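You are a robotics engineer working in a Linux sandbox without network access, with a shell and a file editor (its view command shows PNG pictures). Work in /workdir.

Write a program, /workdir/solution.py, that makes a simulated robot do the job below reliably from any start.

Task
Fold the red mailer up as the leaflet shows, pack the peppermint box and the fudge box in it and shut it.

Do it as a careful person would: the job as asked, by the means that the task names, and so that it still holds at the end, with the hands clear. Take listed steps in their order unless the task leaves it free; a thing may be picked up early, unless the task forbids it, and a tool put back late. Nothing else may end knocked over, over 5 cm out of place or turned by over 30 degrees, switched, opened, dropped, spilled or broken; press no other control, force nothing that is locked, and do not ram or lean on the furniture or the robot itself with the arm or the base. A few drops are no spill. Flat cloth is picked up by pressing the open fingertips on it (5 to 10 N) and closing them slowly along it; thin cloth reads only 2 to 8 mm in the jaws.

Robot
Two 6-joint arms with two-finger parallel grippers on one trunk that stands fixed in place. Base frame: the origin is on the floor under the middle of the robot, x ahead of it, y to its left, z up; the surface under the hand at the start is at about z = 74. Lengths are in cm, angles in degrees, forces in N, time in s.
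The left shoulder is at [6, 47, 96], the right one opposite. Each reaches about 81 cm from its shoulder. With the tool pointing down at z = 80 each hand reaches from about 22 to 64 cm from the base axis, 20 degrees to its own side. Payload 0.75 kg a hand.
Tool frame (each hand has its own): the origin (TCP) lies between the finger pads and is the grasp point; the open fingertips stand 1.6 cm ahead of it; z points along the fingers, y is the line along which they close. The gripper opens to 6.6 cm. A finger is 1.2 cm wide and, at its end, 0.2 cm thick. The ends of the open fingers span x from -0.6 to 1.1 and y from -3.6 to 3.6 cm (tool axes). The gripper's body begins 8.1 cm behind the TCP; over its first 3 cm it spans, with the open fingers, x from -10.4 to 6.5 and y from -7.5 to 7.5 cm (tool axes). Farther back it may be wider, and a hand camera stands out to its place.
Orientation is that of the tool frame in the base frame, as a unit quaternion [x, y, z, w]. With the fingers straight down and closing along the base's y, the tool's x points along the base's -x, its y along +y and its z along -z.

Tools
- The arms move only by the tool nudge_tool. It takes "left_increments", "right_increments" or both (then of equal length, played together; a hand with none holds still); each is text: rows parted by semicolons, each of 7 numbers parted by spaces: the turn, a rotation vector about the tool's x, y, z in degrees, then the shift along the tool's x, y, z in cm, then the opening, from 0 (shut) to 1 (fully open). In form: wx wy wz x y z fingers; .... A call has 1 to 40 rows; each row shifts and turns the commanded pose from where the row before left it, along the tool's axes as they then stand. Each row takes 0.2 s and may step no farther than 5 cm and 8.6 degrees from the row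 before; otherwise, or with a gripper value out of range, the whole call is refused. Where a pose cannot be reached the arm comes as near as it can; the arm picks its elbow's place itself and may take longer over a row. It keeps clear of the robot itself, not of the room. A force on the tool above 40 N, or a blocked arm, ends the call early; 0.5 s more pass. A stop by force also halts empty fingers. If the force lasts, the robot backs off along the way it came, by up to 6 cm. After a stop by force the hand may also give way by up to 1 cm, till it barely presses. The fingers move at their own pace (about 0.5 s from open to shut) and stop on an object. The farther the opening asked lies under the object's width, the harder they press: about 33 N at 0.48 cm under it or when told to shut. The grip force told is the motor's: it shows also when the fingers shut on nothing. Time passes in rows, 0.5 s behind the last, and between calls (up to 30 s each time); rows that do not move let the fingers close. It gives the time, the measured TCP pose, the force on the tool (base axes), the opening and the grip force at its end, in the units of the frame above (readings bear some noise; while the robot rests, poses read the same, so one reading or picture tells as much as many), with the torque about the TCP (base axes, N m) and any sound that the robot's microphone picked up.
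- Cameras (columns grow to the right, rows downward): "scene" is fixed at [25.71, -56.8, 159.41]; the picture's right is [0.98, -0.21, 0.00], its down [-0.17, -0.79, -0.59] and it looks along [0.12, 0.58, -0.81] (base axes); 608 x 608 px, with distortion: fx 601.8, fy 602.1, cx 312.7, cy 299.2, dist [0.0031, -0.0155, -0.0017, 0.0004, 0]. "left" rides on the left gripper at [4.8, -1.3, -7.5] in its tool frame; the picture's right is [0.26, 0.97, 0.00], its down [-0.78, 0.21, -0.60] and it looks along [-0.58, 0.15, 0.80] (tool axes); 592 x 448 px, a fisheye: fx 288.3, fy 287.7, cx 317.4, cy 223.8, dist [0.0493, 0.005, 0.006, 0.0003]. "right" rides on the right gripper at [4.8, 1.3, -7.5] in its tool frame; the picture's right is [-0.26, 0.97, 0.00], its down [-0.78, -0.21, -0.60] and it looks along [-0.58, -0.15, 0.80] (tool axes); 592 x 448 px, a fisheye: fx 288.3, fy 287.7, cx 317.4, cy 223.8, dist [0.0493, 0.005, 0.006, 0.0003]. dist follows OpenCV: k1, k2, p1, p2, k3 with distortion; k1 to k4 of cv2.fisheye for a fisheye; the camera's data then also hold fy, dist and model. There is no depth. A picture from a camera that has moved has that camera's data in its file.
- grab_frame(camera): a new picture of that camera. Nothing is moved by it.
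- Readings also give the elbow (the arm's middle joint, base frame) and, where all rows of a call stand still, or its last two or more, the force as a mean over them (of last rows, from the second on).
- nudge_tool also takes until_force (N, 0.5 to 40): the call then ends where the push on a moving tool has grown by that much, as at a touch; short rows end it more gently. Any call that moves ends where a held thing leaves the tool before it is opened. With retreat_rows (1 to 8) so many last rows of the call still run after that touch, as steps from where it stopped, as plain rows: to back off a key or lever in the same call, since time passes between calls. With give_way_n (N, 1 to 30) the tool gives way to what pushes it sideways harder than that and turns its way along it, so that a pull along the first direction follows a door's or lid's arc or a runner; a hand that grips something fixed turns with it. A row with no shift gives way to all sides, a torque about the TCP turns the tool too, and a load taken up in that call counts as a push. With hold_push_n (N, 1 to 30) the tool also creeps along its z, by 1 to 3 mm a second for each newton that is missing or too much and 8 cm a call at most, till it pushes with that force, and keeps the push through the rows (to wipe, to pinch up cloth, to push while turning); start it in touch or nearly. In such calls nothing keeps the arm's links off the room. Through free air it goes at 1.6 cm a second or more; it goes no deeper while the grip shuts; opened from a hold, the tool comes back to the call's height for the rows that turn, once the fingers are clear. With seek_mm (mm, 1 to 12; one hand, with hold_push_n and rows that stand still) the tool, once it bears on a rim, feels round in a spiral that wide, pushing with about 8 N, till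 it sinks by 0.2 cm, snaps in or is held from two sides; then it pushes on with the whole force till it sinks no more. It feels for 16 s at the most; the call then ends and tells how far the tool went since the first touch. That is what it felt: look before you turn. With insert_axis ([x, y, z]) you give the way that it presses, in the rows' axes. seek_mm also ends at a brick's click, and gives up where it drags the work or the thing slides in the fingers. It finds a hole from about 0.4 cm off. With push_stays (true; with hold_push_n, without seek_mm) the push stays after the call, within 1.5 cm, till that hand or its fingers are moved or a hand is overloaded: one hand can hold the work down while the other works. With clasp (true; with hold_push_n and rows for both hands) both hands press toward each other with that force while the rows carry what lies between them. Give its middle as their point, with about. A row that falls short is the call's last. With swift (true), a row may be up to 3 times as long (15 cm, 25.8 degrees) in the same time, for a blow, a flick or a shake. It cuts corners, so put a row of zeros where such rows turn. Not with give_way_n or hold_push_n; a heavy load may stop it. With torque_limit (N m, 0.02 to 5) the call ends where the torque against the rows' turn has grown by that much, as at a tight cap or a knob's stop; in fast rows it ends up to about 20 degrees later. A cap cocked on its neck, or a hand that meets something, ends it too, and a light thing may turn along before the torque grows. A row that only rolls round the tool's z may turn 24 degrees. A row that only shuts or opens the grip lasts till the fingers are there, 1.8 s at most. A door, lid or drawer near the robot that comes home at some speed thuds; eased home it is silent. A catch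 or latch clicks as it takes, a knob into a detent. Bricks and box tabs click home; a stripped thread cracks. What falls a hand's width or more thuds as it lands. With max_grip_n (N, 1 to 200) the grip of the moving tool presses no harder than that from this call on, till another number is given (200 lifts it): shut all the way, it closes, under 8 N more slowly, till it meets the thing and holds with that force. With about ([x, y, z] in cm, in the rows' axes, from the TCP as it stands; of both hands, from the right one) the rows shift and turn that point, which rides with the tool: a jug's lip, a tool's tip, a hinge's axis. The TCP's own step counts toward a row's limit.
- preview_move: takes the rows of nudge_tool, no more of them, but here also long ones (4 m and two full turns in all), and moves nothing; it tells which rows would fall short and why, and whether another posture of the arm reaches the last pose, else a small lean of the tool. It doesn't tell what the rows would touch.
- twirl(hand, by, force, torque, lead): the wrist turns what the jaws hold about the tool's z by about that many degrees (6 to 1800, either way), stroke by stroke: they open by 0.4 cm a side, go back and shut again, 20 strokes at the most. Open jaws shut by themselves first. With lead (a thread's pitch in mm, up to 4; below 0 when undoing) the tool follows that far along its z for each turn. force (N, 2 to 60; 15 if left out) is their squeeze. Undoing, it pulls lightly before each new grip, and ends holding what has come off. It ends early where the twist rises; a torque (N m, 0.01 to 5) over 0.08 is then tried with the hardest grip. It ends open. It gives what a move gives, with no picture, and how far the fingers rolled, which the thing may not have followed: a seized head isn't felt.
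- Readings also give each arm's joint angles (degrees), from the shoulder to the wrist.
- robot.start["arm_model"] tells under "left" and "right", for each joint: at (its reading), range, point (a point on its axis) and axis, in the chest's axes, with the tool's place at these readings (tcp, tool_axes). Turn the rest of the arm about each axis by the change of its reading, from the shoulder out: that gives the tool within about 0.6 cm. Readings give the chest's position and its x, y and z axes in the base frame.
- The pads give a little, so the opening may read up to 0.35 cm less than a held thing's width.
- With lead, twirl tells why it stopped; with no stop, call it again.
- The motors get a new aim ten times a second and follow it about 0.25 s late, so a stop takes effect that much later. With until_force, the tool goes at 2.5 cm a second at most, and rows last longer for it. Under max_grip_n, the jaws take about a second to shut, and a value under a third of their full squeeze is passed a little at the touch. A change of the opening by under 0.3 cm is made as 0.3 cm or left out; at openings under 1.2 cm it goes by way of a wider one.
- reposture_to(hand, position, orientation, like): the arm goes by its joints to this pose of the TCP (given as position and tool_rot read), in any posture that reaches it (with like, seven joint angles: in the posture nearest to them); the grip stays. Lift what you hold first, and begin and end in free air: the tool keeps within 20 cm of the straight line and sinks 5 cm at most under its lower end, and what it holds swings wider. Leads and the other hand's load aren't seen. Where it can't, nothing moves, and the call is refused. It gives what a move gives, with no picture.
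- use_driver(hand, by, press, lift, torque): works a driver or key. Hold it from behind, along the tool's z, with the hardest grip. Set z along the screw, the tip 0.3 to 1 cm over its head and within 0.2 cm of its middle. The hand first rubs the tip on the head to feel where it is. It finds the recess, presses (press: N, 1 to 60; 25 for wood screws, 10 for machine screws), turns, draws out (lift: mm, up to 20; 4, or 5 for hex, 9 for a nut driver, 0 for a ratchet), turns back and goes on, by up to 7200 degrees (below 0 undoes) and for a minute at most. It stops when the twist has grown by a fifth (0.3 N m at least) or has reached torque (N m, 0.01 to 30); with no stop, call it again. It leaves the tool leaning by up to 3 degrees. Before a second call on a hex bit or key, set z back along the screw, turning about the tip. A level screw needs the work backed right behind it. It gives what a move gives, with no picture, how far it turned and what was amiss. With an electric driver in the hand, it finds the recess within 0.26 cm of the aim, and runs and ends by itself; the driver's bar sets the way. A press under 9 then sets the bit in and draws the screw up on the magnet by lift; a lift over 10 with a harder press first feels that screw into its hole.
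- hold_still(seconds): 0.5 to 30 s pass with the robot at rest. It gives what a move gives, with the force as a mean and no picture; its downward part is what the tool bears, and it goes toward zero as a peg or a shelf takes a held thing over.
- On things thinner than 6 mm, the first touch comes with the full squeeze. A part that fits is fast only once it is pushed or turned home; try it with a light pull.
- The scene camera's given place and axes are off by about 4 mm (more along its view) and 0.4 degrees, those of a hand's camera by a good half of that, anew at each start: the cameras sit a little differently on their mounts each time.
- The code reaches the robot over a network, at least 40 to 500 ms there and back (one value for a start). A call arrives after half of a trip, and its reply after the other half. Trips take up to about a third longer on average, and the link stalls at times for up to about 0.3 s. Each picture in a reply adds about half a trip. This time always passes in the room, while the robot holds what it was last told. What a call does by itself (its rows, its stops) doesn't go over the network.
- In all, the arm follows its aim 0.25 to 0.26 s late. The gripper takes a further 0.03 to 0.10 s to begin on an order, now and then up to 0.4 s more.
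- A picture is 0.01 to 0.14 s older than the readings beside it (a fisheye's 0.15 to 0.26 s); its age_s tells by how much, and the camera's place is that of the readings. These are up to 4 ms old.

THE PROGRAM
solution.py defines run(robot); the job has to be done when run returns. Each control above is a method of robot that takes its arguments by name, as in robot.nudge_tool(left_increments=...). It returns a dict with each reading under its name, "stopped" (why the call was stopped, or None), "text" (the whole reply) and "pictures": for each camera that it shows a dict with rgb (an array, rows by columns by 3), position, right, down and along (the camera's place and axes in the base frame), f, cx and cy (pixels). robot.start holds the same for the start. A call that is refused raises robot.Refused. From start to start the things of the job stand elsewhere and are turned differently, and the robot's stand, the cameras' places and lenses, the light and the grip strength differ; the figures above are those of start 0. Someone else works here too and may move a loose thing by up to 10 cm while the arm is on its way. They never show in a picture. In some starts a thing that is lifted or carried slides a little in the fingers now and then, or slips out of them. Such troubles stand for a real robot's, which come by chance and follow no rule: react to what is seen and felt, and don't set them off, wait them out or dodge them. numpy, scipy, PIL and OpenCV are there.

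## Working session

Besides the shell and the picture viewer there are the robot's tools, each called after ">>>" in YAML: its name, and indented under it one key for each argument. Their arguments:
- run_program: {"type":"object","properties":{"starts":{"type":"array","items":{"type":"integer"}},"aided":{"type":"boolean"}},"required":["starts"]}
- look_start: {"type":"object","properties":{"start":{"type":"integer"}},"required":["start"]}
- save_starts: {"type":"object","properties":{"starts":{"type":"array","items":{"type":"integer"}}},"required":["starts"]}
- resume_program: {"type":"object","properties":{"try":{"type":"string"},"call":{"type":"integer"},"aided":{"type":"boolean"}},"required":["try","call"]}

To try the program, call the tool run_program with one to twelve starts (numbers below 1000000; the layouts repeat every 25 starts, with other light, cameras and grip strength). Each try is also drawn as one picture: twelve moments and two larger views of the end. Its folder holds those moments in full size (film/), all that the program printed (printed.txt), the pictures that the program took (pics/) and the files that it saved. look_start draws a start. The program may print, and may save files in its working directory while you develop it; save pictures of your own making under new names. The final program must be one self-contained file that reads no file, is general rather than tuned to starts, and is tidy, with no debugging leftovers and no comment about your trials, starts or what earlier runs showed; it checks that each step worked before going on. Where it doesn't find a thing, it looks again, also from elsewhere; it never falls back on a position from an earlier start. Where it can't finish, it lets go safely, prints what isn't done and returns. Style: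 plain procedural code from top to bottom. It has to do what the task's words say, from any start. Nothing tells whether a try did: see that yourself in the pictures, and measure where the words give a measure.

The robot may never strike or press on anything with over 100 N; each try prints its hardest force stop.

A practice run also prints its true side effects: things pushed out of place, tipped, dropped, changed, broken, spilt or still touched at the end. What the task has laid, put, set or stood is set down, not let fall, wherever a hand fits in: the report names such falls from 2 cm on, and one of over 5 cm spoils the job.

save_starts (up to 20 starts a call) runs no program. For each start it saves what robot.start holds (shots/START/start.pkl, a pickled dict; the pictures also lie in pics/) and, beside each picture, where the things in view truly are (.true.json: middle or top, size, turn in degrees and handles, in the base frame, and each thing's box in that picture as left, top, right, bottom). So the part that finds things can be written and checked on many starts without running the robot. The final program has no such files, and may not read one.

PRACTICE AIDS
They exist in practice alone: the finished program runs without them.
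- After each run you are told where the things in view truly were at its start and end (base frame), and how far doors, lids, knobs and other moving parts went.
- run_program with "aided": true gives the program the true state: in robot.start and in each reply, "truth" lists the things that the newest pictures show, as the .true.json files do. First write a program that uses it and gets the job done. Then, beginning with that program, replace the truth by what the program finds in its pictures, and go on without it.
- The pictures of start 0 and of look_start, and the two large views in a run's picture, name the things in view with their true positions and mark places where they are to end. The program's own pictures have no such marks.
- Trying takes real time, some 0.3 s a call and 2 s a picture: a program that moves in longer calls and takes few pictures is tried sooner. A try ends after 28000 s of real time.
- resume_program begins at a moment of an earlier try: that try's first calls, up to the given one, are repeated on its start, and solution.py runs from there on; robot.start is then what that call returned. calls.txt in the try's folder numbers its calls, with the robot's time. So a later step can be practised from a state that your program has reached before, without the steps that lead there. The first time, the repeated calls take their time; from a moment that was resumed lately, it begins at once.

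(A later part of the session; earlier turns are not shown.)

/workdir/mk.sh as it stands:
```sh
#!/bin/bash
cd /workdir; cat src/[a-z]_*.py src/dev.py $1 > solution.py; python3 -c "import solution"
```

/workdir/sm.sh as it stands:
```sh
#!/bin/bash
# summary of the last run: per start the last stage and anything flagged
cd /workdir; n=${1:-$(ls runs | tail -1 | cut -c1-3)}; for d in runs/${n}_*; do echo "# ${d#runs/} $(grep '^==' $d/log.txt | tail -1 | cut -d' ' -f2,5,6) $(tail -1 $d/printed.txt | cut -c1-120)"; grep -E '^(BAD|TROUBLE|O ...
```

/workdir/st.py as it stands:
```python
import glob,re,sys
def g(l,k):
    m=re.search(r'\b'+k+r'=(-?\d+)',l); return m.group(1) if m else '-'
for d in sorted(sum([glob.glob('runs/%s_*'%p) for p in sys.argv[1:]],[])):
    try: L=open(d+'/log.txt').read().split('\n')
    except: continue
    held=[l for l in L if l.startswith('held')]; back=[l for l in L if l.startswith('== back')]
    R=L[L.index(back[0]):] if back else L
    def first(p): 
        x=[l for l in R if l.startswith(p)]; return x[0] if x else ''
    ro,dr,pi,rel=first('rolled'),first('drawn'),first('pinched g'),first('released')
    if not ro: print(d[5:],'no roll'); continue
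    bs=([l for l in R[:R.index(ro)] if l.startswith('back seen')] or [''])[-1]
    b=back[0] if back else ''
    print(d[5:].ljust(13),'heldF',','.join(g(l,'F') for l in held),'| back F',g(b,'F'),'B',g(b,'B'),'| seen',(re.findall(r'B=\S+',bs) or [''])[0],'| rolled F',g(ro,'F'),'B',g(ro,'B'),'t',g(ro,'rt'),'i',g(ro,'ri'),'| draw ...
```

```bash
cd /workdir && ls src && ./mk.sh exp.py && wc -l solution.py
```

```text
a_kin.py
b_move.py
c_see.py
d_survey.py
dev.py
e_hold.py
e_sweets.py
f_fold.py
g_shut.py
h_run.py
1824 solution.py
```

>>> run_program:
  starts: [109,24,104,20,7,8]
  aided: true

```text
start 109: the program ran to its end; ended at 1366 s after 675 calls; force stops 1, the hardest at 40 N; side effects: none; picture: runs/081_start109/film.png
truly, at the start (base frame, cm): red mailer middle [31.9, 6.9, 74.1], turned -83.0 degrees; peppermint box middle [38.8, 36.2, 74.8], turned 104.0 degrees; red mailer inside top [32.3, 6.9, 74.3], turned -83.0 degrees; fudge box middle [29.4, -35.4, 74.9], turned -71.0 degrees; red mailer right wall top middle [33.9, -9.5, 74.1], turned to 0.0 degrees (shut 90.0, open 0.0); red mailer right outer wall middle [33.5, -6.1, 74.1], turned to -0.0 degrees (shut 90.0, open 0.0); red mailer right inner wall middle [34.3, -12.9, 74.1], turned to 0.0 degrees (shut 90.0, open 0.0); red mailer right back ear middle [41.9, -4.0, 74.1], turned to 0.0 degrees (shut 90.0, open 0.0); red mailer right front ear middle [24.7, -6.1, 74.1], turned to -0.0 degrees (shut 90.0, open 0.0); red mailer left wall top middle [30.0, 23.2, 74.1], turned to 0.0 degrees (shut 90.0, open 0.0); red mailer left inner wall middle [29.6, 26.6, 74.1], turned to 0.0 degrees (shut 90.0, open 0.0); red mailer left outer wall middle [30.4, 19.8, 74.1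], turned to -0.0 degrees (shut 90.0, open 0.0); red mailer left back ear middle [39.1, 19.8, 74.1], turned to 0.0 degrees (shut 90.0, open 0.0); red mailer right lid wing middle [50.6, -2.0, 74.1], turned to 0.0 degrees (shut 90.0, open 0.0); red mailer back wall middle [40.7, 7.9, 74.1], turned to -0.0 degrees (shut 90.0, open 0.0); red mailer left front ear middle [21.9, 17.8, 74.1], turned to -0.0 degrees (shut 90.0, open 0.0)
truly, at the end (base frame, cm): red mailer right wall top middle [37.7, -9.5, 80.5], turned to 89.3 degrees (shut 90.0, open 0.0); red mailer left wall top middle [37.3, 9.6, 80.5], turned to 90.3 degrees (shut 90.0, open 0.0); red mailer right outer wall middle [37.8, -9.8, 77.3], turned to 89.6 degrees (shut 90.0, open 0.0); red mailer left outer wall middle [37.3, 9.9, 77.3], turned to 89.6 degrees (shut 90.0, open 0.0); red mailer right inner wall middle [37.7, -9.1, 77.4], turned to 90.0 degrees (shut 90.0, open 0.0); red mailer right lid wing middle [37.8, -8.2, 77.9], turned to 100.1 degrees (shut 90.0, open 0.0); red mailer left inner wall middle [37.3, 9.2, 77.3], turned to 89.1 degrees (shut 90.0, open 0.0); red mailer left lid wing middle [37.5, 8.2, 78.0], turned to 103.1 degrees (shut 90.0, open 0.0); red mailer lid middle [37.6, 0.1, 80.2], turned to 91.5 degrees (shut 90.0, open 0.0); red mailer front wall middle [31.8, -0.1, 77.3], turned to 89.4 degrees (shut 90.0, open 0.0); red mailer tuck flap middle [32.2, -0.1, 77.2], turned to 88.1 degrees (shut 90.0, open 0.0); red mailer back wall middle [43.1, 0.2, 77.3], turned to 90.9 degrees (shut 90.0, open 0.0)
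truly, parts that move: red mailer right wall top turns from 90 (shut) to 0 (open) degrees: 0 at the start, 0 to 93.4 on the way, 89.3 at the end; red mailer right outer wall turns from 90 (shut) to 0 (open) degrees: -0 at the start, -0 to 90.8 on the way, 89.6 at the end; red mailer right inner wall turns from 90 (shut) to 0 (open) degrees: 0 at the start, 0 to 110.6 on the way, 90 at the end; red mailer right back ear turns from 90 (shut) to 0 (open) degrees: 0 at the start, -0.1 to 172 on the way, 89.6 at the end; red mailer right front ear turns from 90 (shut) to 0 (open) degrees: -0 at the start, -26.9 to 172 on the way, 89.6 at the end; red mailer left wall top turns from 90 (shut) to 0 (open) degrees: 0 at the start, 0 to 99 on the way, 90.3 at the end; red mailer left inner wall turns from 90 (shut) to 0 (open) degrees: 0 at the start, 0 to 110.7 on the way, 89.1 at the end; red mailer left outer wall turns from 90 (shut) to 0 (open) degrees: -0 at the start, -0 to 90.4 on the way, 89.6 at the end
Hindered: an arm was blocked.
Hindered: the right arm cannot take the posture needed.

start 24: the program ran to its end; ended at 1308 s after 618 calls; force stops 0; side effects: none; picture: runs/081_start24/film.png
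truly, at the start (base frame, cm): red mailer middle [34.5, -5.9, 74.1], turned -66.0 degrees; peppermint box middle [28.9, 25.2, 74.8], turned 26.0 degrees; red mailer inside top [34.9, -5.8, 74.3], turned -66.0 degrees; fudge box middle [39.6, -42.0, 74.9], turned -126.0 degrees; red mailer left back ear middle [37.5, 8.6, 74.1], turned to 0.0 degrees (shut 90.0, open 0.0); red mailer left outer wall middle [29.2, 5.9, 74.1], turned to -0.0 degrees (shut 90.0, open 0.0); red mailer left wall top middle [27.8, 9.1, 74.1], turned to 0.0 degrees (shut 90.0, open 0.0); red mailer right inner wall middle [42.7, -24.1, 74.1], turned to 0.0 degrees (shut 90.0, open 0.0); red mailer left inner wall middle [26.4, 12.2, 74.1], turned to 0.0 degrees (shut 90.0, open 0.0); red mailer back wall middle [42.6, -2.3, 74.1], turned to -0.0 degrees (shut 90.0, open 0.0); red mailer left lid wing middle [46.0, 11.3, 74.1], turned to 0.0 degrees (shut 90.0, open 0.0); red mailer right wall top middle [41.3, -21.0, 74.1], turned to 0.0 degrees (shut 90.0, open 0.0); red mailer left front ear middle [21.7, 1.5, 74.1], turned to -0.0 degrees (shut 90.0, open 0.0); red mailer right front ear middle [31.5, -20.4, 74.1], turned to -0.0 degrees (shut 90.0, open 0.0); red mailer right outer wall middle [39.9, -17.8, 74.1], turned to -0.0 degrees (shut 90.0, open 0.0); red mailer lid middle [50.5, 1.2, 74.1], turned to -0.0 degrees (shut 90.0, open 0.0)
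truly, at the end (base frame, cm): red mailer left wall top middle [37.9, 9.4, 80.5], turned to 88.3 degrees (shut 90.0, open 0.0); red mailer right wall top middle [38.1, -9.7, 80.5], turned to 88.6 degrees (shut 90.0, open 0.0); red mailer left outer wall middle [37.9, 9.7, 77.3], turned to 89.6 degrees (shut 90.0, open 0.0); red mailer left inner wall middle [37.9, 9.0, 77.4], turned to 91.0 degrees (shut 90.0, open 0.0); red mailer right outer wall middle [38.1, -10.0, 77.3], turned to 89.6 degrees (shut 90.0, open 0.0); red mailer left lid wing middle [38.0, 8.0, 78.0], turned to 103.1 degrees (shut 90.0, open 0.0); red mailer right inner wall middle [38.1, -9.3, 77.4], turned to 90.7 degrees (shut 90.0, open 0.0); red mailer right lid wing middle [38.2, -8.4, 77.9], turned to 100.6 degrees (shut 90.0, open 0.0); red mailer lid middle [38.0, -0.1, 80.2], turned to 91.5 degrees (shut 90.0, open 0.0); red mailer front wall middle [32.3, -0.2, 77.3], turned to 89.5 degrees (shut 90.0, open 0.0); red mailer tuck flap middle [32.6, -0.2, 77.2], turned to 88.1 degrees (shut 90.0, open 0.0); red mailer back wall middle [43.6, -0.1, 77.3], turned to 90.9 degrees (shut 90.0, open 0.0)
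truly, parts that move: red mailer left back ear turns from 90 (shut) to 0 (open) degrees: 0 at the start, 0 to 171.8 on the way, 89.5 at the end; red mailer left outer wall turns from 90 (shut) to 0 (open) degrees: -0 at the start, -0 to 90.5 on the way, 89.6 at the end; red mailer left wall top turns from 90 (shut) to 0 (open) degrees: 0 at the start, -0.1 to 99 on the way, 88.3 at the end; red mailer right inner wall turns from 90 (shut) to 0 (open) degrees: 0 at the start, 0 to 108 on the way, 90.7 at the end; red mailer left inner wall turns from 90 (shut) to 0 (open) degrees: 0 at the start, 0 to 109.1 on the way, 91 at the end; red mailer back wall turns from 90 (shut) to 0 (open) degrees: -0 at the start, -0.1 to 91.2 on the way, 90.9 at the end; red mailer left lid wing turns from 90 (shut) to 0 (open) degrees: 0 at the start, 0 to 172 on the way, 103.1 at the end; red mailer right wall top turns from 90 (shut) to 0 (open) degrees: 0 at the start, 0 to 95.9 on the way, 88.6 at the end

start 104: the program ran to its end; ended at 1237 s after 634 calls; force stops 0; side effects: none; picture: runs/081_start104/film.png
truly, at the start (base frame, cm): red mailer middle [31.0, -7.3, 74.1], turned -60.0 degrees; peppermint box middle [33.6, 28.5, 74.8], turned 134.0 degrees; red mailer inside top [31.3, -7.1, 74.3], turned -60.0 degrees; fudge box middle [25.6, -47.7, 74.9], turned -54.0 degrees; red mailer right inner wall middle [41.1, -24.4, 74.1], turned to 0.0 degrees (shut 90.0, open 0.0); red mailer right wall top middle [39.3, -21.5, 74.1], turned to 0.0 degrees (shut 90.0, open 0.0); red mailer right outer wall middle [37.6, -18.5, 74.1], turned to -0.0 degrees (shut 90.0, open 0.0); red mailer right front ear middle [29.6, -22.0, 74.1], turned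 to -0.0 degrees (shut 90.0, open 0.0); red mailer right back ear middle [44.5, -13.2, 74.1], turned to 0.0 degrees (shut 90.0, open 0.0); red mailer left back ear middle [32.4, 7.5, 74.1], turned to 0.0 degrees (shut 90.0, open 0.0); red mailer left outer wall middle [24.4, 3.9, 74.1], turned to -0.0 degrees (shut 90.0, open 0.0); red mailer left wall top middle [22.6, 6.9, 74.1], turned to 0.0 degrees (shut 90.0, open 0.0); red mailer left inner wall middle [20.9, 9.9, 74.1], turned to 0.0 degrees (shut 90.0, open 0.0); red mailer left lid wing middle [40.5, 11.1, 74.1], turned to 0.0 degrees (shut 90.0, open 0.0); red mailer left front ear middle [17.4, -1.3, 74.1], turned to -0.0 degrees (shut 90.0, open 0.0); red mailer back wall middle [38.6, -2.8, 74.1], turned to -0.0 degrees (shut 90.0, open 0.0)
truly, at the end (base frame, cm): red mailer left wall top middle [37.0, 10.1, 80.5], turned to 90.2 degrees (shut 90.0, open 0.0); red mailer left outer wall middle [37.0, 10.4, 77.3], turned to 89.6 degrees (shut 90.0, open 0.0); red mailer right wall top middle [37.5, -9.0, 80.5], turned to 90.1 degrees (shut 90.0, open 0.0); red mailer left inner wall middle [37.0, 9.7, 77.3], turned to 89.1 degrees (shut 90.0, open 0.0); red mailer left lid wing middle [37.2, 8.7, 78.0], turned to 103.0 degrees (shut 90.0, open 0.0); red mailer right outer wall middle [37.5, -9.3, 77.3], turned to 89.6 degrees (shut 90.0, open 0.0); red mailer right inner wall middle [37.5, -8.6, 77.4], turned to 89.2 degrees (shut 90.0, open 0.0); red mailer right lid wing middle [37.6, -7.7, 77.9], turned to 100.0 degrees (shut 90.0, open 0.0); red mailer lid middle [37.3, 0.6, 80.2], turned to 91.5 degrees (shut 90.0, open 0.0); red mailer front wall middle [31.6, 0.4, 77.3], turned to 89.4 degrees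 (shut 90.0, open 0.0); red mailer tuck flap middle [31.9, 0.4, 77.2], turned to 88.1 degrees (shut 90.0, open 0.0); red mailer back wall middle [42.9, 0.7, 77.3], turned to 90.9 degrees (shut 90.0, open 0.0)
truly, parts that move: red mailer right inner wall turns from 90 (shut) to 0 (open) degrees: 0 at the start, 0 to 109.3 on the way, 89.2 at the end; red mailer right wall top turns from 90 (shut) to 0 (open) degrees: 0 at the start, 0 to 98.7 on the way, 90.1 at the end; red mailer right outer wall turns from 90 (shut) to 0 (open) degrees: -0 at the start, -0 to 90.6 on the way, 89.6 at the end; red mailer right front ear turns from 90 (shut) to 0 (open) degrees: -0 at the start, -27.7 to 172 on the way, 89.5 at the end; red mailer right back ear turns from 90 (shut) to 0 (open) degrees: 0 at the start, -0.1 to 172 on the way, 89.5 at the end; red mailer left back ear turns from 90 (shut) to 0 (open) degrees: 0 at the start, 0 to 172 on the way, 89.5 at the end; red mailer left outer wall turns from 90 (shut) to 0 (open) degrees: -0 at the start, -0 to 90.6 on the way, 89.6 at the end; red mailer left wall top turns from 90 (shut) to 0 (open) degrees: 0 at the start, 0 to 99 on the way, 90.2 at the end

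start 20: the program ran to its end; ended at 1220 s after 606 calls; force stops 0; side effects: none; picture: runs/081_start20/film.png
truly, at the start (base frame, cm): red mailer middle [29.0, -4.7, 74.1], turned -75.0 degrees; peppermint box middle [33.4, 33.4, 74.8], turned 53.0 degrees; red mailer inside top [29.4, -4.6, 74.3], turned -75.0 degrees; fudge box middle [29.1, -46.6, 74.9], turned 76.0 degrees; red mailer left back ear middle [34.3, 9.1, 74.1], turned to 0.0 degrees (shut 90.0, open 0.0); red mailer left outer wall middle [25.7, 7.9, 74.1], turned to -0.0 degrees (shut 90.0, open 0.0); red mailer left wall top middle [24.8, 11.2, 74.1], turned to 0.0 degrees (shut 90.0, open 0.0); red mailer left lid wing middle [43.1, 10.4, 74.1], turned to 0.0 degrees (shut 90.0, open 0.0); red mailer right inner wall middle [34.1, -24.0, 74.1], turned to 0.0 degrees (shut 90.0, open 0.0); red mailer left inner wall middle [23.9, 14.5, 74.1], turned to 0.0 degrees (shut 90.0, open 0.0); red mailer right wall top middle [33.2, -20.7, 74.1], turned to 0.0 degrees (shut 90.0, open 0.0); red mailer back wall middle [37.5, -2.5, 74.1], turned to -0.0 degrees (shut 90.0, open 0.0); red mailer right outer wall middle [32.3, -17.3, 74.1], turned to -0.0 degrees (shut 90.0, open 0.0); red mailer right back ear middle [40.4, -14.1, 74.1], turned to 0.0 degrees (shut 90.0, open 0.0); red mailer lid middle [45.9, -0.3, 74.1], turned to -0.0 degrees (shut 90.0, open 0.0); red mailer left front ear middle [17.6, 4.7, 74.1], turned to -0.0 degrees (shut 90.0, open 0.0)
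truly, at the end (base frame, cm): red mailer right wall top middle [38.2, -10.7, 80.5], turned to 87.7 degrees (shut 90.0, open 0.0); red mailer left wall top middle [38.3, 8.3, 80.4], turned to 90.9 degrees (shut 90.0, open 0.0); red mailer right outer wall middle [38.2, -11.0, 77.3], turned to 89.6 degrees (shut 90.0, open 0.0); red mailer right inner wall middle [38.2, -10.3, 77.4], turned to 91.6 degrees (shut 90.0, open 0.0); red mailer left outer wall middle [38.3, 8.7, 77.3], turned to 89.6 degrees (shut 90.0, open 0.0); red mailer left inner wall middle [38.3, 8.0, 77.3], turned to 88.5 degrees (shut 90.0, open 0.0); red mailer left lid wing middle [38.4, 7.0, 77.9], turned to 102.6 degrees (shut 90.0, open 0.0); red mailer lid middle [38.3, -1.2, 80.2], turned to 91.4 degrees (shut 90.0, open 0.0); red mailer front wall middle [32.6, -1.2, 77.3], turned to 89.3 degrees (shut 90.0, open 0.0); red mailer tuck flap middle [32.9, -1.2, 77.2], turned to 88.2 degrees (shut 90.0, open 0.0); red mailer back wall middle [43.8, -1.2, 77.3], turned to 91.0 degrees (shut 90.0, open 0.0)
truly, parts that move: red mailer left back ear turns from 90 (shut) to 0 (open) degrees: 0 at the start, 0 to 172 on the way, 89.5 at the end; red mailer left outer wall turns from 90 (shut) to 0 (open) degrees: -0 at the start, -0 to 90.4 on the way, 89.6 at the end; red mailer left wall top turns from 90 (shut) to 0 (open) degrees: 0 at the start, 0 to 98.9 on the way, 90.9 at the end; red mailer left lid wing turns from 90 (shut) to 0 (open) degrees: 0 at the start, 0 to 172 on the way, 102.6 at the end; red mailer right inner wall turns from 90 (shut) to 0 (open) degrees: 0 at the start, 0 to 109.3 on the way, 91.6 at the end; red mailer left inner wall turns from 90 (shut) to 0 (open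) degrees: 0 at the start, 0 to 107.6 on the way, 88.5 at the end; red mailer right wall top turns from 90 (shut) to 0 (open) degrees: 0 at the start, 0 to 98.7 on the way, 87.7 at the end; red mailer back wall turns from 90 (shut) to 0 (open) degrees: -0 at the start, -0 to 91 on the way, 91 at the end

start 7: the program ran to its end; ended at 1353 s after 624 calls; force stops 0; side effects: none; picture: runs/081_start7/film.png
truly, at the start (base frame, cm): red mailer middle [35.3, -4.2, 74.1], turned -81.0 degrees; peppermint box middle [45.3, 26.8, 74.8], turned -57.0 degrees; red mailer inside top [35.7, -4.2, 74.3], turned -81.0 degrees; fudge box middle [53.4, -30.3, 74.9], turned 10.0 degrees; red mailer right wall top middle [38.0, -20.5, 74.1], turned to 0.0 degrees (shut 90.0, open 0.0); red mailer right inner wall middle [38.6, -23.9, 74.1], turned to 0.0 degrees (shut 90.0, open 0.0); red mailer right outer wall middle [37.4, -17.1, 74.1], turned to -0.0 degrees (shut 90.0, open 0.0); red mailer right front ear middle [28.7, -17.5, 74.1], turned to -0.0 degrees (shut 90.0, open 0.0); red mailer right back ear middle [45.8, -14.7, 74.1], turned to 0.0 degrees (shut 90.0, open 0.0); red mailer left front ear middle [24.8, 6.2, 74.1], turned to -0.0 degrees (shut 90.0, open 0.0); red mailer left wall top middle [32.6, 12.0, 74.1], turned to 0.0 degrees (shut 90.0, open 0.0); red mailer left outer wall middle [33.2, 8.6, 74.1], turned to -0.0 degrees (shut 90.0, open 0.0); red mailer left inner wall middle [32.0, 15.4, 74.1], turned to 0.0 degrees (shut 90.0, open 0.0); red mailer front wall middle [26.6, -5.7, 74.1], turned to 0.0 degrees (shut 90.0, open 0.0); red mailer left back ear middle [41.9, 9.0, 74.1], turned to 0.0 degrees (shut 90.0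, open 0.0); red mailer back wall middle [44.0, -2.8, 74.1], turned to -0.0 degrees (shut 90.0, open 0.0)
truly, at the end (base frame, cm): red mailer right wall top middle [38.4, -10.1, 80.5], turned to 90.0 degrees (shut 90.0, open 0.0); red mailer left wall top middle [38.3, 8.9, 80.4], turned to 91.9 degrees (shut 90.0, open 0.0); red mailer right outer wall middle [38.4, -10.5, 77.3], turned to 89.6 degrees (shut 90.0, open 0.0); red mailer left outer wall middle [38.3, 9.2, 77.3], turned to 89.6 degrees (shut 90.0, open 0.0); red mailer right inner wall middle [38.4, -9.7, 77.4], turned to 89.3 degrees (shut 90.0, open 0.0); red mailer left inner wall middle [38.3, 8.5, 77.3], turned to 87.4 degrees (shut 90.0, open 0.0); red mailer left lid wing middle [38.4, 7.6, 78.0], turned to 103.2 degrees (shut 90.0, open 0.0); red mailer lid middle [38.4, -0.6, 80.2], turned to 91.5 degrees (shut 90.0, open 0.0); red mailer front wall middle [32.7, -0.6, 77.3], turned to 89.5 degrees (shut 90.0, open 0.0); red mailer tuck flap middle [33.0, -0.6, 77.2], turned to 88.1 degrees (shut 90.0, open 0.0)
truly, parts that move: red mailer right wall top turns from 90 (shut) to 0 (open) degrees: 0 at the start, 0 to 97.6 on the way, 90 at the end; red mailer right inner wall turns from 90 (shut) to 0 (open) degrees: 0 at the start, 0 to 107.3 on the way, 89.3 at the end; red mailer right outer wall turns from 90 (shut) to 0 (open) degrees: -0 at the start, -0 to 90.9 on the way, 89.6 at the end; red mailer right front ear turns from 90 (shut) to 0 (open) degrees: -0 at the start, -25.6 to 172 on the way, 89.6 at the end; red mailer right back ear turns from 90 (shut) to 0 (open) degrees: 0 at the start, -0.1 to 172 on the way, 89.5 at the end; red mailer left front ear turns from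 90 (shut) to 0 (open) degrees: -0 at the start, -25.6 to 172 on the way, 89.5 at the end; red mailer left wall top turns from 90 (shut) to 0 (open) degrees: 0 at the start, 0 to 98.7 on the way, 91.9 at the end; red mailer left outer wall turns from 90 (shut) to 0 (open) degrees: -0 at the start, -0 to 90.6 on the way, 89.6 at the end

start 8: the program ran to its end; ended at 1411 s after 626 calls; force stops 0; side effects: none; picture: runs/081_start8/film.png
truly, at the start (base frame, cm): red mailer middle [33.4, -6.8, 74.1], turned -93.0 degrees; peppermint box middle [28.7, 28.8, 74.8], turned -50.0 degrees; red mailer inside top [33.8, -6.8, 74.3], turned -93.0 degrees; fudge box middle [24.2, -44.9, 74.9], turned -22.0 degrees; red mailer left outer wall middle [34.1, 6.2, 74.1], turned to -0.0 degrees (shut 90.0, open 0.0); red mailer left wall top middle [34.3, 9.7, 74.1], turned to 0.0 degrees (shut 90.0, open 0.0); red mailer left inner wall middle [34.5, 13.1, 74.1], turned to 0.0 degrees (shut 90.0, open 0.0); red mailer left back ear middle [42.7, 4.7, 74.1], turned to 0.0 degrees (shut 90.0, open 0.0); red mailer left front ear middle [25.4, 5.7, 74.1], turned to -0.0 degrees (shut 90.0, open 0.0); red mailer back wall middle [42.2, -7.3, 74.1], turned to -0.0 degrees (shut 90.0, open 0.0); red mailer front wall middle [24.6, -6.3, 74.1], turned to 0.0 degrees (shut 90.0, open 0.0); red mailer left lid wing middle [51.5, 3.2, 74.1], turned to 0.0 degrees (shut 90.0, open 0.0); red mailer right wall top middle [32.4, -23.2, 74.1], turned to 0.0 degrees (shut 90.0, open 0.0); red mailer right inner wall middle [32.2, -26.6, 74.1], turned to 0.0 degrees (shut 90.0, open 0.0); red mailer right outer wall middle [32.6, -19.7, 74.1], turned to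 -0.0 degrees (shut 90.0, open 0.0); red mailer right back ear middle [41.4, -19.2, 74.1], turned to 0.0 degrees (shut 90.0, open 0.0)
truly, at the end (base frame, cm): red mailer left wall top middle [37.8, 8.9, 80.4], turned to 92.0 degrees (shut 90.0, open 0.0); red mailer right wall top middle [37.3, -10.1, 80.4], turned to 90.7 degrees (shut 90.0, open 0.0); red mailer left outer wall middle [37.8, 9.2, 77.3], turned to 89.6 degrees (shut 90.0, open 0.0); red mailer right outer wall middle [37.3, -10.5, 77.3], turned to 89.6 degrees (shut 90.0, open 0.0); red mailer left inner wall middle [37.8, 8.5, 77.3], turned to 87.4 degrees (shut 90.0, open 0.0); red mailer right inner wall middle [37.3, -9.8, 77.3], turned to 88.6 degrees (shut 90.0, open 0.0); red mailer left lid wing middle [37.9, 7.5, 78.0], turned to 103.2 degrees (shut 90.0, open 0.0); red mailer right lid wing middle [37.4, -8.9, 77.9], turned to 101.3 degrees (shut 90.0, open 0.0); red mailer lid middle [37.6, -0.6, 80.2], turned to 91.5 degrees (shut 90.0, open 0.0); red mailer front wall middle [31.9, -0.5, 77.3], turned to 89.5 degrees (shut 90.0, open 0.0); red mailer tuck flap middle [32.2, -0.5, 77.2], turned to 88.1 degrees (shut 90.0, open 0.0); red mailer back wall middle [43.1, -0.8, 77.3], turned to 90.9 degrees (shut 90.0, open 0.0)
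truly, parts that move: red mailer left outer wall turns from 90 (shut) to 0 (open) degrees: -0 at the start, -0 to 90.5 on the way, 89.6 at the end; red mailer left wall top turns from 90 (shut) to 0 (open) degrees: 0 at the start, 0 to 98.7 on the way, 92 at the end; red mailer left inner wall turns from 90 (shut) to 0 (open) degrees: 0 at the start, -0.1 to 109.2 on the way, 87.4 at the end; red mailer left back ear turns from 90 (shut) to 0 (open) degrees: 0 at the start, 0 to 172 on the way, 89.7 at the end; red mailer left front ear turns from 90 (shut) to 0 (open) degrees: -0 at the start, -27.8 to 172 on the way, 89.7 at the end; red mailer back wall turns from 90 (shut) to 0 (open) degrees: -0 at the start, -0 to 91.2 on the way, 90.9 at the end; red mailer front wall turns from 90 (shut) to 0 (open) degrees: 0 at the start, 0 to 148.1 on the way, 89.5 at the end; red mailer left lid wing turns from 90 (shut) to 0 (open) degrees: 0 at the start, 0 to 172 on the way, 103.2 at the end
```

```bash
cd /workdir; ./sm.sh 081 12; python3 st.py 081; grep -h hover runs/081_*/log.txt
```

```text
# 081_start104 shut 633, t=1231 
RETRY grasp
# 081_start109 shut 674, t=1361 Hindered: the right arm cannot take the posture needed.
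ODD 167 {'stops so far': '1, the hardest at 40 N', 'stopped in row 22 (right hand)': 'FORCE 40 N (the readings are from after the 
RETRY tip_up an arm was blocked
RETRY tip up
ODD 168 {'stops so far': '1, the hardest at 40 N'}
ODD 169 {'stops so far': '1, the hardest at 40 N'}
ODD 170 {'stops so far': '1, the hardest at 40 N'}
ODD 171 {'stops so far': '1, the hardest at 40 N'}
RETRY back_off the right arm cannot take the posture needed
ODD 172 {'stops so far': '1, the hardest at 40 N'}
ODD 173 {'stops so far': '1, the hardest at 40 N'}
ODD 177 {'stops so far': '1, the hardest at 40 N'}
ODD 178 {'stops so far': '1, the hardest at 40 N'}
# 081_start20 shut 605, t=1214 
ODD 374 {'stopped in row 2 (left hand)': 'LEFT'}
# 081_start24 shut 617, t=1302 
RETRY grasp
ODD 596 {'stopped in row 4 (left hand)': 'LEFT'}
# 081_start7 shut 623, t=1348 
ODD 392 {'stopped in row 2 (left hand)': 'LEFT'}
ODD 394 {'stopped in row 1 (left hand)': 'LEFT'}
# 081_start8 shut 625, t=1404 
RETRY grasp
081_start104  heldF 147,148 | back F 86 B 87 | seen B=87/88 | rolled F - B 88 t 99 i 56 | drawn F 86 B 88 t 71 | pinch t 71 | rel t 80 F -
081_start109  heldF 147,148 | back F 87 B 87 | seen B=87/88 | rolled F - B 83 t 82 i 78 | drawn F 87 B 82 t 70 | pinch t 69 | rel t 46 F -
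081_start20   heldF 146,147 | back F 87 B 87 | seen B=85/85 | rolled F 87 B 88 t 99 i 57 | drawn F 87 B 88 t 70 | pinch t 71 | rel t 80 F -
081_start24   heldF 146,147 | back F 85 B 86 | seen B=85/85 | rolled F 86 B 87 t 96 i 65 | drawn F 86 B 88 t 71 | pinch t 72 | rel t 80 F -
081_start7    heldF 146,147 | back F 86 B 87 | seen B=86/86 | rolled F 87 B 86 t 97 i 56 | drawn F 87 B 86 t 70 | pinch t 70 | rel t 81 F -
081_start8    heldF 147,148 | back F 86 B 87 | seen B=86/86 | rolled F - B 86 t 97 i 53 | drawn F 86 B 86 t 71 | pinch t 69 | rel t 80 F -
hover [33.55 28.84  2.33] [33.57 28.87  2.33]
hover [ 25.73 -47.79   2.2 ] [ 25.7  -47.72   2.2 ]
hover [54.6  40.54  2.14] [48.85 41.5   2.13]
hover [55.85 38.7   2.13] [55.93 38.72  2.13]
hover [ 49.07 -41.88   2.1 ] [ 49.05 -41.9    2.1 ]
hover [39.19 35.99  1.81] [39.26 36.    1.8 ]
hover [ 28.83 -35.63   1.89] [ 28.83 -35.65   1.89]
hover [48.92 41.86  1.68] [48.97 41.87  1.68]
hover [ 48.86 -41.71   1.66] [ 48.83 -41.76   1.66]
hover [33.37 33.88  0.93] [33.38 33.85  0.93]
hover [48.81 42.02  1.83] [48.87 42.    1.83]
hover [ 29.56 -46.17   1.33] [ 29.51 -46.15   1.33]
hover [27.59 30.84  0.38] [28.76 25.59  0.46]
hover [27.53 30.77  0.37] [27.56 30.72  0.37]
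hover [48.55 41.84  1.99] [48.65 41.85  1.99]
hover [ 39.66 -41.84   0.95] [ 39.65 -41.83   0.95]
hover [45.03 27.04  2.15] [45.08 27.02  2.15]
hover [ 53.48 -30.21   0.19] [ 53.47 -30.22   0.19]
hover [49.04 41.76  1.73] [49.09 41.75  1.73]
hover [ 48.9  -42.1    1.73] [ 48.87 -42.08   1.73]
hover [28.79 29.25  2.29] [28.76 29.24  2.29]
hover [ 31.28 -40.15   2.91] [ 24.97 -44.68   2.76]
hover [ 31.18 -40.2    2.91] [ 31.25 -40.22   2.91]
hover [48.85 42.16  1.53] [48.89 42.14  1.52]
hover [ 49.14 -42.18   1.53] [ 49.15 -42.17   1.52]
```

```bash
cd /workdir && cat runs/081_start109/printed.txt | tail -30; grep -n -i "stop\|refus\|block" runs/081_start109/calls.txt | head -20; grep -n "== \|stopped\|Refused" runs/081_start109/log.txt | head -60
```

```text
Hindered: an arm was blocked.
Hindered: the right arm cannot take the posture needed.
2:== survey done, call 33, t=44 M(-0.2,0.2,0.1,y1,t0) |l 1.7,14.7,13.6 e-0.1,0.2,-0.3 f2 |r -1.2,-13.7,15.0 e0.0,-0.1,0.3 f9 
15:== sweets done, call 82, t=119 M(-0.2,0.2,0.1,y1,t0) p(48.5,42.2,0.8,y-83,t0) f(49.5,-41.1,0.9,y-84,t0) |l -1.4,28.8,20.3 e-0.2,0.2,0.3 f4 |r -8.6,-41.1,20.1 e-0.2,-0.1,0.1 f12 
18:== layout done, call 100, t=147 M(-0.0,0.2,0.2,y1,t0) |l 4.6,11.9,13.9 e0.2,0.1,-0.1 f8 |r 4.7,-14.4,14.1 e0.3,-0.2,0.1 f8 
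23:== ear1 done, call 130, t=217 M(-0.0,0.2,0.2,y1,t0) lbe=100 |l 4.6,13.2,14.4 e0.1,-0.1,0.4 f7 |r 4.8,-12.7,14.1 e0.3,-0.0,0.1 f13 
28:== ear2 done, call 161, t=289 M(-0.1,0.2,0.2,y1,t0) lbe=100 rbe=100 |l 5.0,12.6,13.9 e0.0,0.0,-0.1 f15 |r 4.6,-13.4,14.1 e-0.0,-0.0,0.1 f7 
29:ODD 167 {'stops so far': '1, the hardest at 40 N', 'stopped in row 22 (right hand)': 'the force on the tool passed its limit at 40 N (the readings are from after the stop); the commanded pose is now the measured one'}
83:== front done, call 226, t=497 M(-0.8,1.4,0.2,y1,t0) B=11 F=86 lbe=100 lfe=-13 rbe=89 rfe=-13 |l -6.4,1.6,3.6 e-0.2,0.2,0.0 f13 w0.19 |r -0.7,-30.7,12.7 e-0.1,0.2,1.0 f2 
121:== back done, call 272, t=592 M(-0.0,0.3,0.2,y1,t0) B=87 F=87 lbe=89 lfe=-13 rfe=104 |l 2.9,9.7,4.4 e0.0,-0.3,0.6 f13 w0.20 |r -5.5,-14.7,13.1 e0.1,-0.2,0.1 f13 
150:ODD 306 {'stops so far': '1, the hardest at 40 N', 'stopped in row 1 (right hand)': 'the held thing left the tool; the commanded pose is now the measured one'}
224:== side1 done, call 393, t=792 M(0.0,0.4,0.1,y1,t0) B=91 F=88 lbe=86 lfe=-13 rfe=90 rt=93 rw=-1 |l 2.6,9.9,4.3 e0.2,0.4,-0.3 f3 w0.19 |r -6.3,-13.2,15.9 e-0.4,-0.3,-0.1 f13 
247:== ear4 done, call 420, t=842 M(0.0,0.3,0.1,y1,t0) B=90 F=91 lfe=100 rbe=90 rfe=90 ri=88 ro=90 rt=93 rw=-1 |l -5.0,15.2,13.3 e-0.1,0.0,0.3 f14 |r 0.3,-9.5,3.0 e-0.2,0.2,0.0 f7 w0.85 
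271:ODD 447 {'stops so far': '1, the hardest at 40 N', 'stopped in row 2 (left hand)': 'the held thing left the tool; the commanded pose is now the measured one'}
274:ODD 450 {'stops so far': '1, the hardest at 40 N', 'stopped in row 1 (left hand)': 'the held thing left the tool; the commanded pose is now the measured one'}
304:== side2 done, call 486, t=962 M(-0.2,0.2,0.2,y1,t0) B=90 F=90 lfe=90 lo=90 lt=92 rfe=90 ri=88 ro=90 rt=92 |l -5.9,13.0,16.0 e-0.0,-0.0,0.0 f11 |r -0.0,-9.6,3.1 e0.0,0.0,0.0 f0 w0.85 
309:== setout done, call 493, t=977 M(-0.5,0.0,0.1,y1,t0) lbe=90 lfe=90 li=88 lo=90 lt=92 rfe=90 ri=88 ro=90 rt=91 |l -11.6,35.2,20.2 e-0.1,0.2,0.2 f12 |r -11.8,-35.4,20.2 e-0.3,-0.4,0.2 f11 
339:== pack1 done, call 529, t=1037 M(-0.3,0.2,0.1,y1,t0) p(2.2,-0.2,1.1,y91,t0) f(10.4,-41.0,0.9,y-84,t0) F=89 L=-1 |l -10.4,35.7,20.4 e0.1,0.4,0.4 f12 |r -11.4,-35.0,20.2 e-0.3,-0.3,0.2 f12 
369:== pack2 done, call 565, t=1093 M(-0.1,0.3,0.1,y0,t0) p(2.3,-0.1,1.1,y90,t0) f(1.8,0.3,2.9,y-89,t0) L=-1 |l -10.3,35.7,20.4 e-0.0,0.3,0.4 f12 |r -10.7,-35.0,20.5 e0.3,-0.4,0.5 f12 
394:== flap done, call 595, t=1170 M(-0.2,0.1,0.1,y0,t0) B=90 F=91 L=2 T=65 |l -1.4,14.4,20.5 e-0.6,-0.1,0.4 f11 |r -1.2,-9.6,4.1 e0.3,0.1,0.1 f4 w0.87 
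423:== wings done, call 626, t=1232 M(-0.0,0.1,0.1,y1,t0) B=90 F=90 L=-1 T=65 lw=103 rw=100 |l 4.6,18.8,15.8 e-0.2,0.3,-0.1 f12 |r 5.0,-18.6,16.1 e0.2,-0.1,0.2 f15 
460:== shut done, call 674, t=1361 M(-0.1,0.5,0.1,y1,t0) B=91 F=89 L=92 T=88 lw=103 rw=100 |l -1.4,17.3,8.8 e-0.1,0.1,-0.2 f5 |r -0.6,-16.9,9.3 e0.2,-0.0,0.3 f13 
```

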